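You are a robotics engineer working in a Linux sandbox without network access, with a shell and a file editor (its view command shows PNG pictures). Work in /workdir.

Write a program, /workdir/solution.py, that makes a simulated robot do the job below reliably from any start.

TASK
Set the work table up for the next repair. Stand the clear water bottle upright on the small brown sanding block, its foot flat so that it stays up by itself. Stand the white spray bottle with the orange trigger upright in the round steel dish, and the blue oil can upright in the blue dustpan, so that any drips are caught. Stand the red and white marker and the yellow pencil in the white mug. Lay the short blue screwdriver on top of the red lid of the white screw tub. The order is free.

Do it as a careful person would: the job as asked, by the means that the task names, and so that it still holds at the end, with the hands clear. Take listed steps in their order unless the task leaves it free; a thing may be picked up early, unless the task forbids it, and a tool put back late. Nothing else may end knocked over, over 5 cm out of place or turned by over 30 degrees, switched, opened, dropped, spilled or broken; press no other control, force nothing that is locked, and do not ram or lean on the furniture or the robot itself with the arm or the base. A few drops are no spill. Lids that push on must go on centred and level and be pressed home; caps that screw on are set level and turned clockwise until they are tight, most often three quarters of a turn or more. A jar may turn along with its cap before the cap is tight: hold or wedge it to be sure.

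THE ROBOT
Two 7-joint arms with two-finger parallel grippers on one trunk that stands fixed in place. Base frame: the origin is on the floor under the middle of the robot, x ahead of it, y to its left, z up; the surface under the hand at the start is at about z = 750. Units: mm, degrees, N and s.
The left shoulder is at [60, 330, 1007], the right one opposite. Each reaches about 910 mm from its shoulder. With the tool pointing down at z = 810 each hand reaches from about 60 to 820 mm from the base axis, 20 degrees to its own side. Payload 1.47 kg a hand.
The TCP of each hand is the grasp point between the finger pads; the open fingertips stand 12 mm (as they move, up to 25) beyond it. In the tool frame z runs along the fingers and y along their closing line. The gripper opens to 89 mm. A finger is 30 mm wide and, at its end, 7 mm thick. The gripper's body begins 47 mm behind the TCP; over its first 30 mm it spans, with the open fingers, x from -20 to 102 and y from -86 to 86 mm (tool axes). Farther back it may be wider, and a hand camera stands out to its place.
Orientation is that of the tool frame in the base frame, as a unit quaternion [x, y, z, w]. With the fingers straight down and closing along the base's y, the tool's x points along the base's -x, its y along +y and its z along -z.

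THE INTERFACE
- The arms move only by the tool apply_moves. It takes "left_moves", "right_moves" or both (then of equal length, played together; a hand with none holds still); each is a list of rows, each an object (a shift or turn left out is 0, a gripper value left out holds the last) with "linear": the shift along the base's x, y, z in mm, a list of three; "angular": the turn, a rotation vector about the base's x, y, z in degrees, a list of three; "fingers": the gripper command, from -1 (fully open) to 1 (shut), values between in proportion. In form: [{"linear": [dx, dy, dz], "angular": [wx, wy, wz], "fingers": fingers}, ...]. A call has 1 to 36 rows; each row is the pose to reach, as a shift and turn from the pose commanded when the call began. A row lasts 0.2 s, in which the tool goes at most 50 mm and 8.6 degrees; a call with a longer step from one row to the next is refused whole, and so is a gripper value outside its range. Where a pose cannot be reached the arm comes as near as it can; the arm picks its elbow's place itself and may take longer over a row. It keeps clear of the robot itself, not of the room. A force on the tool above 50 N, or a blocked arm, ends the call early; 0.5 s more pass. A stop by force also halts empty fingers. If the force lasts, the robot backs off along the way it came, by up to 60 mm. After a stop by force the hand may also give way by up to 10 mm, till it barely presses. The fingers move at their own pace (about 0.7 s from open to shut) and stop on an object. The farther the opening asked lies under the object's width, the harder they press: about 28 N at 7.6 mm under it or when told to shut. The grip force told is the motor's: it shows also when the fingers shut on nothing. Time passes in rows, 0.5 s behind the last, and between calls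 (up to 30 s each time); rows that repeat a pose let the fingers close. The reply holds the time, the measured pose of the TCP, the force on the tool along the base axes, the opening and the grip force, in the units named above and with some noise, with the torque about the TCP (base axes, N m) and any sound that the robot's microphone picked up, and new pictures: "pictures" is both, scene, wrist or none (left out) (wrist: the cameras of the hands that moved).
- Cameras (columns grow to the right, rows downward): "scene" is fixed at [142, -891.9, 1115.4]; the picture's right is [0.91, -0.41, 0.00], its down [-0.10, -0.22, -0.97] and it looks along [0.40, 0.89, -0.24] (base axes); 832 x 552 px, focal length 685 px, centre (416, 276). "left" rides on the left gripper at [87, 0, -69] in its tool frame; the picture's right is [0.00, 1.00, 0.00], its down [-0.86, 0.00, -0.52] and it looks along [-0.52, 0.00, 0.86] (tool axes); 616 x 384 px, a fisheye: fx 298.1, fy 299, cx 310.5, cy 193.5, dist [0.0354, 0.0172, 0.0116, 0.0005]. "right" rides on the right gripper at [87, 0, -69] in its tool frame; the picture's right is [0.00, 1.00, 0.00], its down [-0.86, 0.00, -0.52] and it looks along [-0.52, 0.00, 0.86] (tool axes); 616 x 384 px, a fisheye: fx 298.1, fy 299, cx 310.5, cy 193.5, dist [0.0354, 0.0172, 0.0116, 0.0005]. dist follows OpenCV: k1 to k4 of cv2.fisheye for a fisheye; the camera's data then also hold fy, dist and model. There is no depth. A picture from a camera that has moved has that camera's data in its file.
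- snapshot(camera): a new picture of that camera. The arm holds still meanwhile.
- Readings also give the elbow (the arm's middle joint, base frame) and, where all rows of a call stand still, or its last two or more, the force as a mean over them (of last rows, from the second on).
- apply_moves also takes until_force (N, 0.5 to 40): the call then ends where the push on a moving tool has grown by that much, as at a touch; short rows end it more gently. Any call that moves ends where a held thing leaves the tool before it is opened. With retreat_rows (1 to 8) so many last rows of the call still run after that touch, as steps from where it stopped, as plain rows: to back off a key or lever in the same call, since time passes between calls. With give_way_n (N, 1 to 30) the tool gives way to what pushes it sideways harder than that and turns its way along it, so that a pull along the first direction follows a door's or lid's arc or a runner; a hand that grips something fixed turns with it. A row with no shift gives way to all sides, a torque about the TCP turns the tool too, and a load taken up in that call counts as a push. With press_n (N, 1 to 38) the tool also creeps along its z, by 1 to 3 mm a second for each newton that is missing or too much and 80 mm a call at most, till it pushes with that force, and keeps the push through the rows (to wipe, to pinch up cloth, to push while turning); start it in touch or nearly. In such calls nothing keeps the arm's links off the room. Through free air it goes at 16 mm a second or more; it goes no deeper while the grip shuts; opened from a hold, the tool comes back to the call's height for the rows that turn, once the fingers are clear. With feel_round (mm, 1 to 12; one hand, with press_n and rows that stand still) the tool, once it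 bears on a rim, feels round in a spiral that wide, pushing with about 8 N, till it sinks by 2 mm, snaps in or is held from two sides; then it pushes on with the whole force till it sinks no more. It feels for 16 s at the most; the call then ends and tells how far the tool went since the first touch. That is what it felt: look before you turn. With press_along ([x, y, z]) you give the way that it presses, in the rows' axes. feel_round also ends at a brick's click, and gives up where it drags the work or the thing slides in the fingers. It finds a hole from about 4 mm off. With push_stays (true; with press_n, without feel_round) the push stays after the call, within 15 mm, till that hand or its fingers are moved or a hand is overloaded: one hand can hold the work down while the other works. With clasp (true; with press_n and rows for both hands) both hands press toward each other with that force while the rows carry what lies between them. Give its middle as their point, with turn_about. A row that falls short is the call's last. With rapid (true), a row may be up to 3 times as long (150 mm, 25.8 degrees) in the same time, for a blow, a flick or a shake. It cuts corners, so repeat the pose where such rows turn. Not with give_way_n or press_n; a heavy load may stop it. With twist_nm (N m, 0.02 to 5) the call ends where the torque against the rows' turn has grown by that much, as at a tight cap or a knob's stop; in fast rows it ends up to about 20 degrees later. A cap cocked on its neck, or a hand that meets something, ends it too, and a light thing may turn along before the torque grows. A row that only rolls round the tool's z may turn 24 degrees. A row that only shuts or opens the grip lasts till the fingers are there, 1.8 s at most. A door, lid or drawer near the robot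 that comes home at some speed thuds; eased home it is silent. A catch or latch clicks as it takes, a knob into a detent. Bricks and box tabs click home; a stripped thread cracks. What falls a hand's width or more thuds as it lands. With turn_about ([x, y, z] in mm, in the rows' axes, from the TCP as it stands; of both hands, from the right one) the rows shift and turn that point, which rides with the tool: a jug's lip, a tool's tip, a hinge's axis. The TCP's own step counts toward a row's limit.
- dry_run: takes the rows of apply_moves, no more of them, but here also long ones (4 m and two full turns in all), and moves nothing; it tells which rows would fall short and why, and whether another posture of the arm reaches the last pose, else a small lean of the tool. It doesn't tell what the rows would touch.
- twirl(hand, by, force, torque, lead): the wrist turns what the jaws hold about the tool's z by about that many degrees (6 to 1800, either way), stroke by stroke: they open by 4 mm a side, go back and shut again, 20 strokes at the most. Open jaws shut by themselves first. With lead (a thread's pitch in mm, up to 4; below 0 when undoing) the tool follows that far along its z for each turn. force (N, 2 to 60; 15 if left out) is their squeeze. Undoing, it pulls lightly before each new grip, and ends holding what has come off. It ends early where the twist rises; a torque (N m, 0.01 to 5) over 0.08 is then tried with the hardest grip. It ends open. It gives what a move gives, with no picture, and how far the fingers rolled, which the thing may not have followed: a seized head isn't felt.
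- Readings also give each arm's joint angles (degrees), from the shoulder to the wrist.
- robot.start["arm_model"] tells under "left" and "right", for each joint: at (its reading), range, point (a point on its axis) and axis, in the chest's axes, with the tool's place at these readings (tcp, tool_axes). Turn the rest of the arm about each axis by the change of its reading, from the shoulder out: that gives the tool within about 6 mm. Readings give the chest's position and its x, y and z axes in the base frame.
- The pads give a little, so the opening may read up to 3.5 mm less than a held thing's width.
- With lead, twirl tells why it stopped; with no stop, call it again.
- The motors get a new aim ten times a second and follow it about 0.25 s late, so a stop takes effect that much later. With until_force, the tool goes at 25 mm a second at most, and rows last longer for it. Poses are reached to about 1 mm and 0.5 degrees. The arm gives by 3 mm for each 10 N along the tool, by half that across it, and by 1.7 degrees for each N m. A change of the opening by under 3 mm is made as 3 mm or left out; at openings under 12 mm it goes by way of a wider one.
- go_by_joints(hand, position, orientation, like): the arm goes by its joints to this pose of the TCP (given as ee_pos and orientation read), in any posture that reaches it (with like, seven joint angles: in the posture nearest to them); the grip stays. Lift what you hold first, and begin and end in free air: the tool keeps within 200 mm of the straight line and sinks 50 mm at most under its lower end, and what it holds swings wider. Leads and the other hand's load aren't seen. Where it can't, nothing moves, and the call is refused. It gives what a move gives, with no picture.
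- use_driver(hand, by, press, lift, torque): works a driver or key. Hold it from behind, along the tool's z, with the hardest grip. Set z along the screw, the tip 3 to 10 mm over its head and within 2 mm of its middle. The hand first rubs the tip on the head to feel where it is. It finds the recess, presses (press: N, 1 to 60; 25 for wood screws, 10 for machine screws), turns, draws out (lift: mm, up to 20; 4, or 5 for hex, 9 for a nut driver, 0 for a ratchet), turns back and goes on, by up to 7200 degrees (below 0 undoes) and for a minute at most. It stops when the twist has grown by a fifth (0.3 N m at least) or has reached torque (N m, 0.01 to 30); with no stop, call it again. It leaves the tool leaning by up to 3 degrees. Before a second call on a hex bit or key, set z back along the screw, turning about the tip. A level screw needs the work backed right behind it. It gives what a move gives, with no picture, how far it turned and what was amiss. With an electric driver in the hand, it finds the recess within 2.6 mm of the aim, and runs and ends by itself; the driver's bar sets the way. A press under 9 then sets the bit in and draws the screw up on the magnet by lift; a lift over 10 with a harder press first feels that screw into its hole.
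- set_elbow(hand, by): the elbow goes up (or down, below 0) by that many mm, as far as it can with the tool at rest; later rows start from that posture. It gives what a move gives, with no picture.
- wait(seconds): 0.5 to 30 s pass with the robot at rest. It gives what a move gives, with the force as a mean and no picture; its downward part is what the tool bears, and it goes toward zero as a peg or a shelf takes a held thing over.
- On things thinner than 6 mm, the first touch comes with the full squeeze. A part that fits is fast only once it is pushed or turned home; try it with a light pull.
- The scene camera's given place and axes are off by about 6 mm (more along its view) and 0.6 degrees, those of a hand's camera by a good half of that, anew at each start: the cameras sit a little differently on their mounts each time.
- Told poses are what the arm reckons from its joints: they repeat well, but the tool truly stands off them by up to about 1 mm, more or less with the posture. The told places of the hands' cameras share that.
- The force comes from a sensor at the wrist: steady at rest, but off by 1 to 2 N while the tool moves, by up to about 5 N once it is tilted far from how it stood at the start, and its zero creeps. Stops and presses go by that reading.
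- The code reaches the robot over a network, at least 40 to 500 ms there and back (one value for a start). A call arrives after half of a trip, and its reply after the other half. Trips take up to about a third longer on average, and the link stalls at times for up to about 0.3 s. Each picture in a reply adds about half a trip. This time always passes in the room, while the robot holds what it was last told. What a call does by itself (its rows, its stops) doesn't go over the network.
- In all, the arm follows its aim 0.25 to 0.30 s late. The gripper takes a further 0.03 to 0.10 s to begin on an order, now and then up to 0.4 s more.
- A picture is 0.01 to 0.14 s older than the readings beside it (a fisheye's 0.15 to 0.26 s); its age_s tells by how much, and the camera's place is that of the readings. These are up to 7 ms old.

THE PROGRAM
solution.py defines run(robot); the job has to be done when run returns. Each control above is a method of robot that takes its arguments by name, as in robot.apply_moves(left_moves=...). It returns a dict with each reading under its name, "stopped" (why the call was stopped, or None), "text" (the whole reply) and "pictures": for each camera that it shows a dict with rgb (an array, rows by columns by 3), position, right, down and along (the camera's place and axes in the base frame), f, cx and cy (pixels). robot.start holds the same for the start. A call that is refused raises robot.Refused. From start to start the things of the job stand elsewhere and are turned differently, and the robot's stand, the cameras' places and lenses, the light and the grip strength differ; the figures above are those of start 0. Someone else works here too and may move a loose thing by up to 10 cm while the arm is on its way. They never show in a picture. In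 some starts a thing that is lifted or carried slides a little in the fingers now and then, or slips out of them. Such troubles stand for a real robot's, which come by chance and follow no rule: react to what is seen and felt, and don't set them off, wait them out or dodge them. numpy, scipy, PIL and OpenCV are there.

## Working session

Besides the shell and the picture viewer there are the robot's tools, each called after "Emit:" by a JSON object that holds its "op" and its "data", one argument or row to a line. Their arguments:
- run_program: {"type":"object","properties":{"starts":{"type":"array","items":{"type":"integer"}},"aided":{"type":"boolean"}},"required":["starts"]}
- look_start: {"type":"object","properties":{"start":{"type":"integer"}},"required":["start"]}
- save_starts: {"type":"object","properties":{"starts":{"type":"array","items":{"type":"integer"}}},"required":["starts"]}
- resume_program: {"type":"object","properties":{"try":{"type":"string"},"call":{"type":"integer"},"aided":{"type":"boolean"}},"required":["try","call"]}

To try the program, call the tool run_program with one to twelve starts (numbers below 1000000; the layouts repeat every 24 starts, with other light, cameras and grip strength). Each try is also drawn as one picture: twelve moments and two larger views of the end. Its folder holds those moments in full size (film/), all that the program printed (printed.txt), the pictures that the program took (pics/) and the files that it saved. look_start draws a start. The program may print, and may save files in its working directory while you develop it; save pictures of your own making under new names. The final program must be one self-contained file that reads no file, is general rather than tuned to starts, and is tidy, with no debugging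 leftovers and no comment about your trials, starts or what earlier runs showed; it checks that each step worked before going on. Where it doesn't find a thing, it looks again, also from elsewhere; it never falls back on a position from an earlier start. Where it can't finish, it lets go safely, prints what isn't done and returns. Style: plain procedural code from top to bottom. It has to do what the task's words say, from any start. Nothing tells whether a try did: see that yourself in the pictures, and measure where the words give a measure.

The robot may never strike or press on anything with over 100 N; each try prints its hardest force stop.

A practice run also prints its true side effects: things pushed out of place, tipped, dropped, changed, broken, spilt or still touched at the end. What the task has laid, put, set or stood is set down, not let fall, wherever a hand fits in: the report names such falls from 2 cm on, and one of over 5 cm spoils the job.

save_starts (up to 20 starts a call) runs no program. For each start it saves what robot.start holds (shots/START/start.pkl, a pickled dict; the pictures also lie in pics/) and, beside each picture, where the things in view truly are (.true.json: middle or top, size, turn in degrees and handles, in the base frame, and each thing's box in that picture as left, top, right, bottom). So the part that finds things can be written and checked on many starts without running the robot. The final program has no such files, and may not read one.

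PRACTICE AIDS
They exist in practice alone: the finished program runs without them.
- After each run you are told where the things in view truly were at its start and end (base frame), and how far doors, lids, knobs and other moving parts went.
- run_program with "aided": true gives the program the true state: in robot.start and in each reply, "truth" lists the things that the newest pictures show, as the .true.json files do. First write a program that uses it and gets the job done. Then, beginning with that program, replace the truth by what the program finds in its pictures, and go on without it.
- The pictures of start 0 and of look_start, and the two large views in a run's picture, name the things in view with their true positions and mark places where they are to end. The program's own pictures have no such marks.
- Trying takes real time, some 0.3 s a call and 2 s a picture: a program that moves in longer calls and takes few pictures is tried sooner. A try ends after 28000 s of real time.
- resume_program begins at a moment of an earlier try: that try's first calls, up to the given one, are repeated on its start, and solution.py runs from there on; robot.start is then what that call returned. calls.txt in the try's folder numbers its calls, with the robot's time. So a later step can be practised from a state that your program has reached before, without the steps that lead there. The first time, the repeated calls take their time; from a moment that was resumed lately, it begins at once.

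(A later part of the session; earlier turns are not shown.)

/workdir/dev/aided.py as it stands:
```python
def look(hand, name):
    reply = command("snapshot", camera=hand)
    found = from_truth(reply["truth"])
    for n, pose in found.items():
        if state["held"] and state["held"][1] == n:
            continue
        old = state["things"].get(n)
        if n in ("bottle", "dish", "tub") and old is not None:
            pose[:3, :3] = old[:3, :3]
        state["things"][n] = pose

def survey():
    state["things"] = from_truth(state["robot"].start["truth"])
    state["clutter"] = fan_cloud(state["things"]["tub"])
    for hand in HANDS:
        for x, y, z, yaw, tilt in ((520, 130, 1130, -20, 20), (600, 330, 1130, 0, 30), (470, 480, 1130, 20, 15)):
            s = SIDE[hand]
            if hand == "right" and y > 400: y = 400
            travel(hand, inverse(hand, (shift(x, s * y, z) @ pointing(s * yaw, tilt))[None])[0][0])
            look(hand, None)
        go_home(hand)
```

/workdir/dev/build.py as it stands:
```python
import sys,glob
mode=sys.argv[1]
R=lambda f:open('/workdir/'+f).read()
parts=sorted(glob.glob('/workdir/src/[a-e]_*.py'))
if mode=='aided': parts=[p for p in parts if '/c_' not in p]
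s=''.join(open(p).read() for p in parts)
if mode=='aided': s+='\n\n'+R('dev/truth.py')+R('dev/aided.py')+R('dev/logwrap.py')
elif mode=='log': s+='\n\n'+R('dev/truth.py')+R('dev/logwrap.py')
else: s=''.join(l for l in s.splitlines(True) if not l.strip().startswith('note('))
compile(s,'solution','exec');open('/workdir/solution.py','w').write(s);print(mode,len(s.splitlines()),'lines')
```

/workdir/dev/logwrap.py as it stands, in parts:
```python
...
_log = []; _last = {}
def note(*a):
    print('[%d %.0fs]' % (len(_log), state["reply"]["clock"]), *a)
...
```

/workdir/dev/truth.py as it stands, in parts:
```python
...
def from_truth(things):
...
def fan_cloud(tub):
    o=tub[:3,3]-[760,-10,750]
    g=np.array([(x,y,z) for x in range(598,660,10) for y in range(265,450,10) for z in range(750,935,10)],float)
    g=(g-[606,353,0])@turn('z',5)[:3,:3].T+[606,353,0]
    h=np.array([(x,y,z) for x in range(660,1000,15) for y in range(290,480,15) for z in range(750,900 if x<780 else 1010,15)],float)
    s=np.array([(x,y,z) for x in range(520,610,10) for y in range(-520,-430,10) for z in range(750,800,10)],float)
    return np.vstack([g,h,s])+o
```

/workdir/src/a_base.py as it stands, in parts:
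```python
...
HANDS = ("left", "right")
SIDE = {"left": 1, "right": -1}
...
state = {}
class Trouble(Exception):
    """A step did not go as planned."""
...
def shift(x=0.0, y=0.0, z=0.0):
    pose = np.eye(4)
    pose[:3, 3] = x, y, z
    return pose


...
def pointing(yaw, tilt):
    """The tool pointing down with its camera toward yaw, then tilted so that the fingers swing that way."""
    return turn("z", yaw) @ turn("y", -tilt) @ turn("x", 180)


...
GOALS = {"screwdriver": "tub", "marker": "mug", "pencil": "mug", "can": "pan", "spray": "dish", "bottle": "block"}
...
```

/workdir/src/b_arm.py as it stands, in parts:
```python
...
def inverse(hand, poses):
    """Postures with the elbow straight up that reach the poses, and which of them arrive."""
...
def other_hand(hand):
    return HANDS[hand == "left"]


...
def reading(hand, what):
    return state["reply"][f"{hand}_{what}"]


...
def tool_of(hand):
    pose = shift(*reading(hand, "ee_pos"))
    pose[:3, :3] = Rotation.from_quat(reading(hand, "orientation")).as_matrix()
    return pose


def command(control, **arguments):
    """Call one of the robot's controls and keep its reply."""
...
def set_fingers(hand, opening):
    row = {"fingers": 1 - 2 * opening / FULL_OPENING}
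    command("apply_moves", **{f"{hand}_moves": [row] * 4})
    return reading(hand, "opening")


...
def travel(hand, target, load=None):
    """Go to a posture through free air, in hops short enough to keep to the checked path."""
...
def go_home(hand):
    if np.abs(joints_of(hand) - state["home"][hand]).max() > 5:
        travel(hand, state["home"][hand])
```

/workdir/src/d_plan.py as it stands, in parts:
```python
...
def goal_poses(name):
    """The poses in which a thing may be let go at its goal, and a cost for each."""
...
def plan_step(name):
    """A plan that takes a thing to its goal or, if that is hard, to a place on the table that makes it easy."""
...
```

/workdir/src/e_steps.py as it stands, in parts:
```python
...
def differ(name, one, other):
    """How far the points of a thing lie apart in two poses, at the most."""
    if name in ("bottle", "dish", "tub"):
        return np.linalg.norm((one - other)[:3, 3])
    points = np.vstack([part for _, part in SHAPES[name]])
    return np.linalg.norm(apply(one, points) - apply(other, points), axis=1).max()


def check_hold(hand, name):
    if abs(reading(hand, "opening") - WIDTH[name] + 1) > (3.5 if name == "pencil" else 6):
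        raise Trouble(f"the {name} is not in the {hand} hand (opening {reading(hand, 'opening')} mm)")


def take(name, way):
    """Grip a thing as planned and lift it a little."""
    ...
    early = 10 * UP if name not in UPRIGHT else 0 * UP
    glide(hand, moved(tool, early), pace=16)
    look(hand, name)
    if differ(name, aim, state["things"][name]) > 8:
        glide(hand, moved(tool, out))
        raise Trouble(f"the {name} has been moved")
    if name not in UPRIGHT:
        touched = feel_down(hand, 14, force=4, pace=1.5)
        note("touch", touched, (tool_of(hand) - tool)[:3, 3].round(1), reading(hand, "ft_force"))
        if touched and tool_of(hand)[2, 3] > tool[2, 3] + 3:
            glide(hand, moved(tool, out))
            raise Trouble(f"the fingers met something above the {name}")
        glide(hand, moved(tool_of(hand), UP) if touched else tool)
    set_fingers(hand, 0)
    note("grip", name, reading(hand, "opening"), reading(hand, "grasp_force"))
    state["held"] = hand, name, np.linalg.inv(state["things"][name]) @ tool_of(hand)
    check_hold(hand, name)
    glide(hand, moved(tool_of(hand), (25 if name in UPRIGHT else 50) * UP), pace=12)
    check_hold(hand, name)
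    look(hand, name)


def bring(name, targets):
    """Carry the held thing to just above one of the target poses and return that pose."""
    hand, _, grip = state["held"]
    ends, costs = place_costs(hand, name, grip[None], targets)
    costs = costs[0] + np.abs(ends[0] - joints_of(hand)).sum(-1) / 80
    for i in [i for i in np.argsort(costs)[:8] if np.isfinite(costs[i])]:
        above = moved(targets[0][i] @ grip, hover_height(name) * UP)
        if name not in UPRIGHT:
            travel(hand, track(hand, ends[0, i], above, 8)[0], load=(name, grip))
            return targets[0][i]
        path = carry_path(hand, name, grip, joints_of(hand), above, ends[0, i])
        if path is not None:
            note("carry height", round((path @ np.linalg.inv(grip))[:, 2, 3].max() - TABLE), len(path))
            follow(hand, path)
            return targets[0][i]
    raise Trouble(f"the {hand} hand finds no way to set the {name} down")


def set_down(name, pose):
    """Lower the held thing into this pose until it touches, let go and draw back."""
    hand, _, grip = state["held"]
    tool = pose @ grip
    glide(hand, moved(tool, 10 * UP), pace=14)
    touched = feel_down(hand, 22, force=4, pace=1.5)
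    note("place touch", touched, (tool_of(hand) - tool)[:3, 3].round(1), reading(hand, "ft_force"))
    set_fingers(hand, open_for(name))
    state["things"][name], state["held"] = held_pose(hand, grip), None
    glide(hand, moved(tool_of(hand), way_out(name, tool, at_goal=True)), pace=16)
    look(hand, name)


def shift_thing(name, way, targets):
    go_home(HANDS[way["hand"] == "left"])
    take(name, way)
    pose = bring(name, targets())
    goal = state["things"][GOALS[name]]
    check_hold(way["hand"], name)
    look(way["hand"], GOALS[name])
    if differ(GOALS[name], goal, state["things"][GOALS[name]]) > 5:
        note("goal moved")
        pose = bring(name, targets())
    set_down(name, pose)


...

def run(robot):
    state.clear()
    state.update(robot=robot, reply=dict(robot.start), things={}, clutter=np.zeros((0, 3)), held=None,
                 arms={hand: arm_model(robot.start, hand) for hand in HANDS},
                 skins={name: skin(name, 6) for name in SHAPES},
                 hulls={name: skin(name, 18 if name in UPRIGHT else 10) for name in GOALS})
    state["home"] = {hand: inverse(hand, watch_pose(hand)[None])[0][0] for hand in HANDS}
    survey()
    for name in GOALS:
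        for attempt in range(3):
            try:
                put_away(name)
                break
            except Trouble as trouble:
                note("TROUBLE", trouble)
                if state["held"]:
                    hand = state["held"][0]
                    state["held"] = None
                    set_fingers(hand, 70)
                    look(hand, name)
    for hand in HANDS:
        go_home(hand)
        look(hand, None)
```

```bash
cd /workdir; python - <<'E'
s=open('src/e_steps.py').read()
a=s.index('def shift_thing');b=s.index('def run(')
s=s[:a]+'''def shift_thing(name, way):
    def targets():
        return way.get("relay") or goal_poses(name)

    go_home(other_hand(way["hand"]))
    take(name, way)
    pose = bring(name, targets())
    goal = state["things"][GOALS[name]]
    check_hold(way["hand"], name)
    look(way["hand"], GOALS[name])
    if differ(GOALS[name], goal, state["things"][GOALS[name]]) > 5:
        note("goal moved")
        pose = bring(name, targets())
    set_down(name, pose)


def put_away(name):
    for _ in range(3):
        way = plan_step(name)
        if way is None:
            raise Trouble(f"no hand can take the {name} to the {GOALS[name]}")
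        note("relay" if "relay" in way else "plan", name, way["hand"], round(way["cost"]))
        shift_thing(name, way)
        if "relay" not in way:
            break


'''+s[b:]
s=s.replace('''                    set_fingers(hand, 70)
                    look(hand, name)
''','''                    set_fingers(hand, 70)
                    command("wait", seconds=1.5)
                    look(hand, name)
                    go_home(hand)
                    look(hand, name)
''')
s=s.replace('''    note("grip", name''','''    if 0: note("grip", name''').replace('''        note("touch",''','''        if 0: note("touch",''').replace('''            note("carry height"''','''            if 0: note("carry height"''').replace('''    note("place touch"''','''    if not touched or abs(tool_of(hand)[2, 3] - tool[2, 3]) > 3: note("place touch"''')
open('src/e_steps.py','w').write(s)
open('dev/aided.py','w').write('''def look(hand, name):
    truth = command("snapshot", camera=hand)["truth"]
    if name and name in GOALS.values() or (name and not state["held"] and reading(hand, "ee_pos")[2] > 0 and _log[-2]["call"] == "go_by_joints"):
        truth = truth + command("snapshot", camera=other_hand(hand))["truth"] + command("snapshot", camera="scene")["truth"]
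    found = from_truth(truth)
    for n, pose in found.items():
        if state["held"] and state["held"][1] == n:
            continue
        old = state["things"].get(n)
        if n in ("bottle", "dish", "tub") and old is not None:
            pose[:3, :3] = old[:3, :3]
        state["things"][n] = pose

def survey():
    state["things"] = from_truth(state["robot"].start["truth"])
    state["clutter"] = fan_cloud(state["things"]["tub"])
    for hand in HANDS:
        for x, y, z, yaw, tilt in ((500, 110, 1140, -30, 25), (620, 330, 1140, 0, 30), (470, 520, 1140, 50, 25)):
            s = SIDE[hand]
            if hand == "right" and y > 400: y = 370
            travel(hand, inverse(hand, (shift(x, s * y, z) @ pointing(s * yaw, tilt))[None])[0][0])
            look(hand, None)
        go_home(hand)
        look(hand, None)
''')
E
python dev/build.py aided; cd dev; nohup sh -c 'OMP_NUM_THREADS=1 python tplan.py 1 $(seq 0 23) > /tmp/j1.txt 2>&1' >/dev/null 2>&1 &
```

```text
aided 875 lines
```

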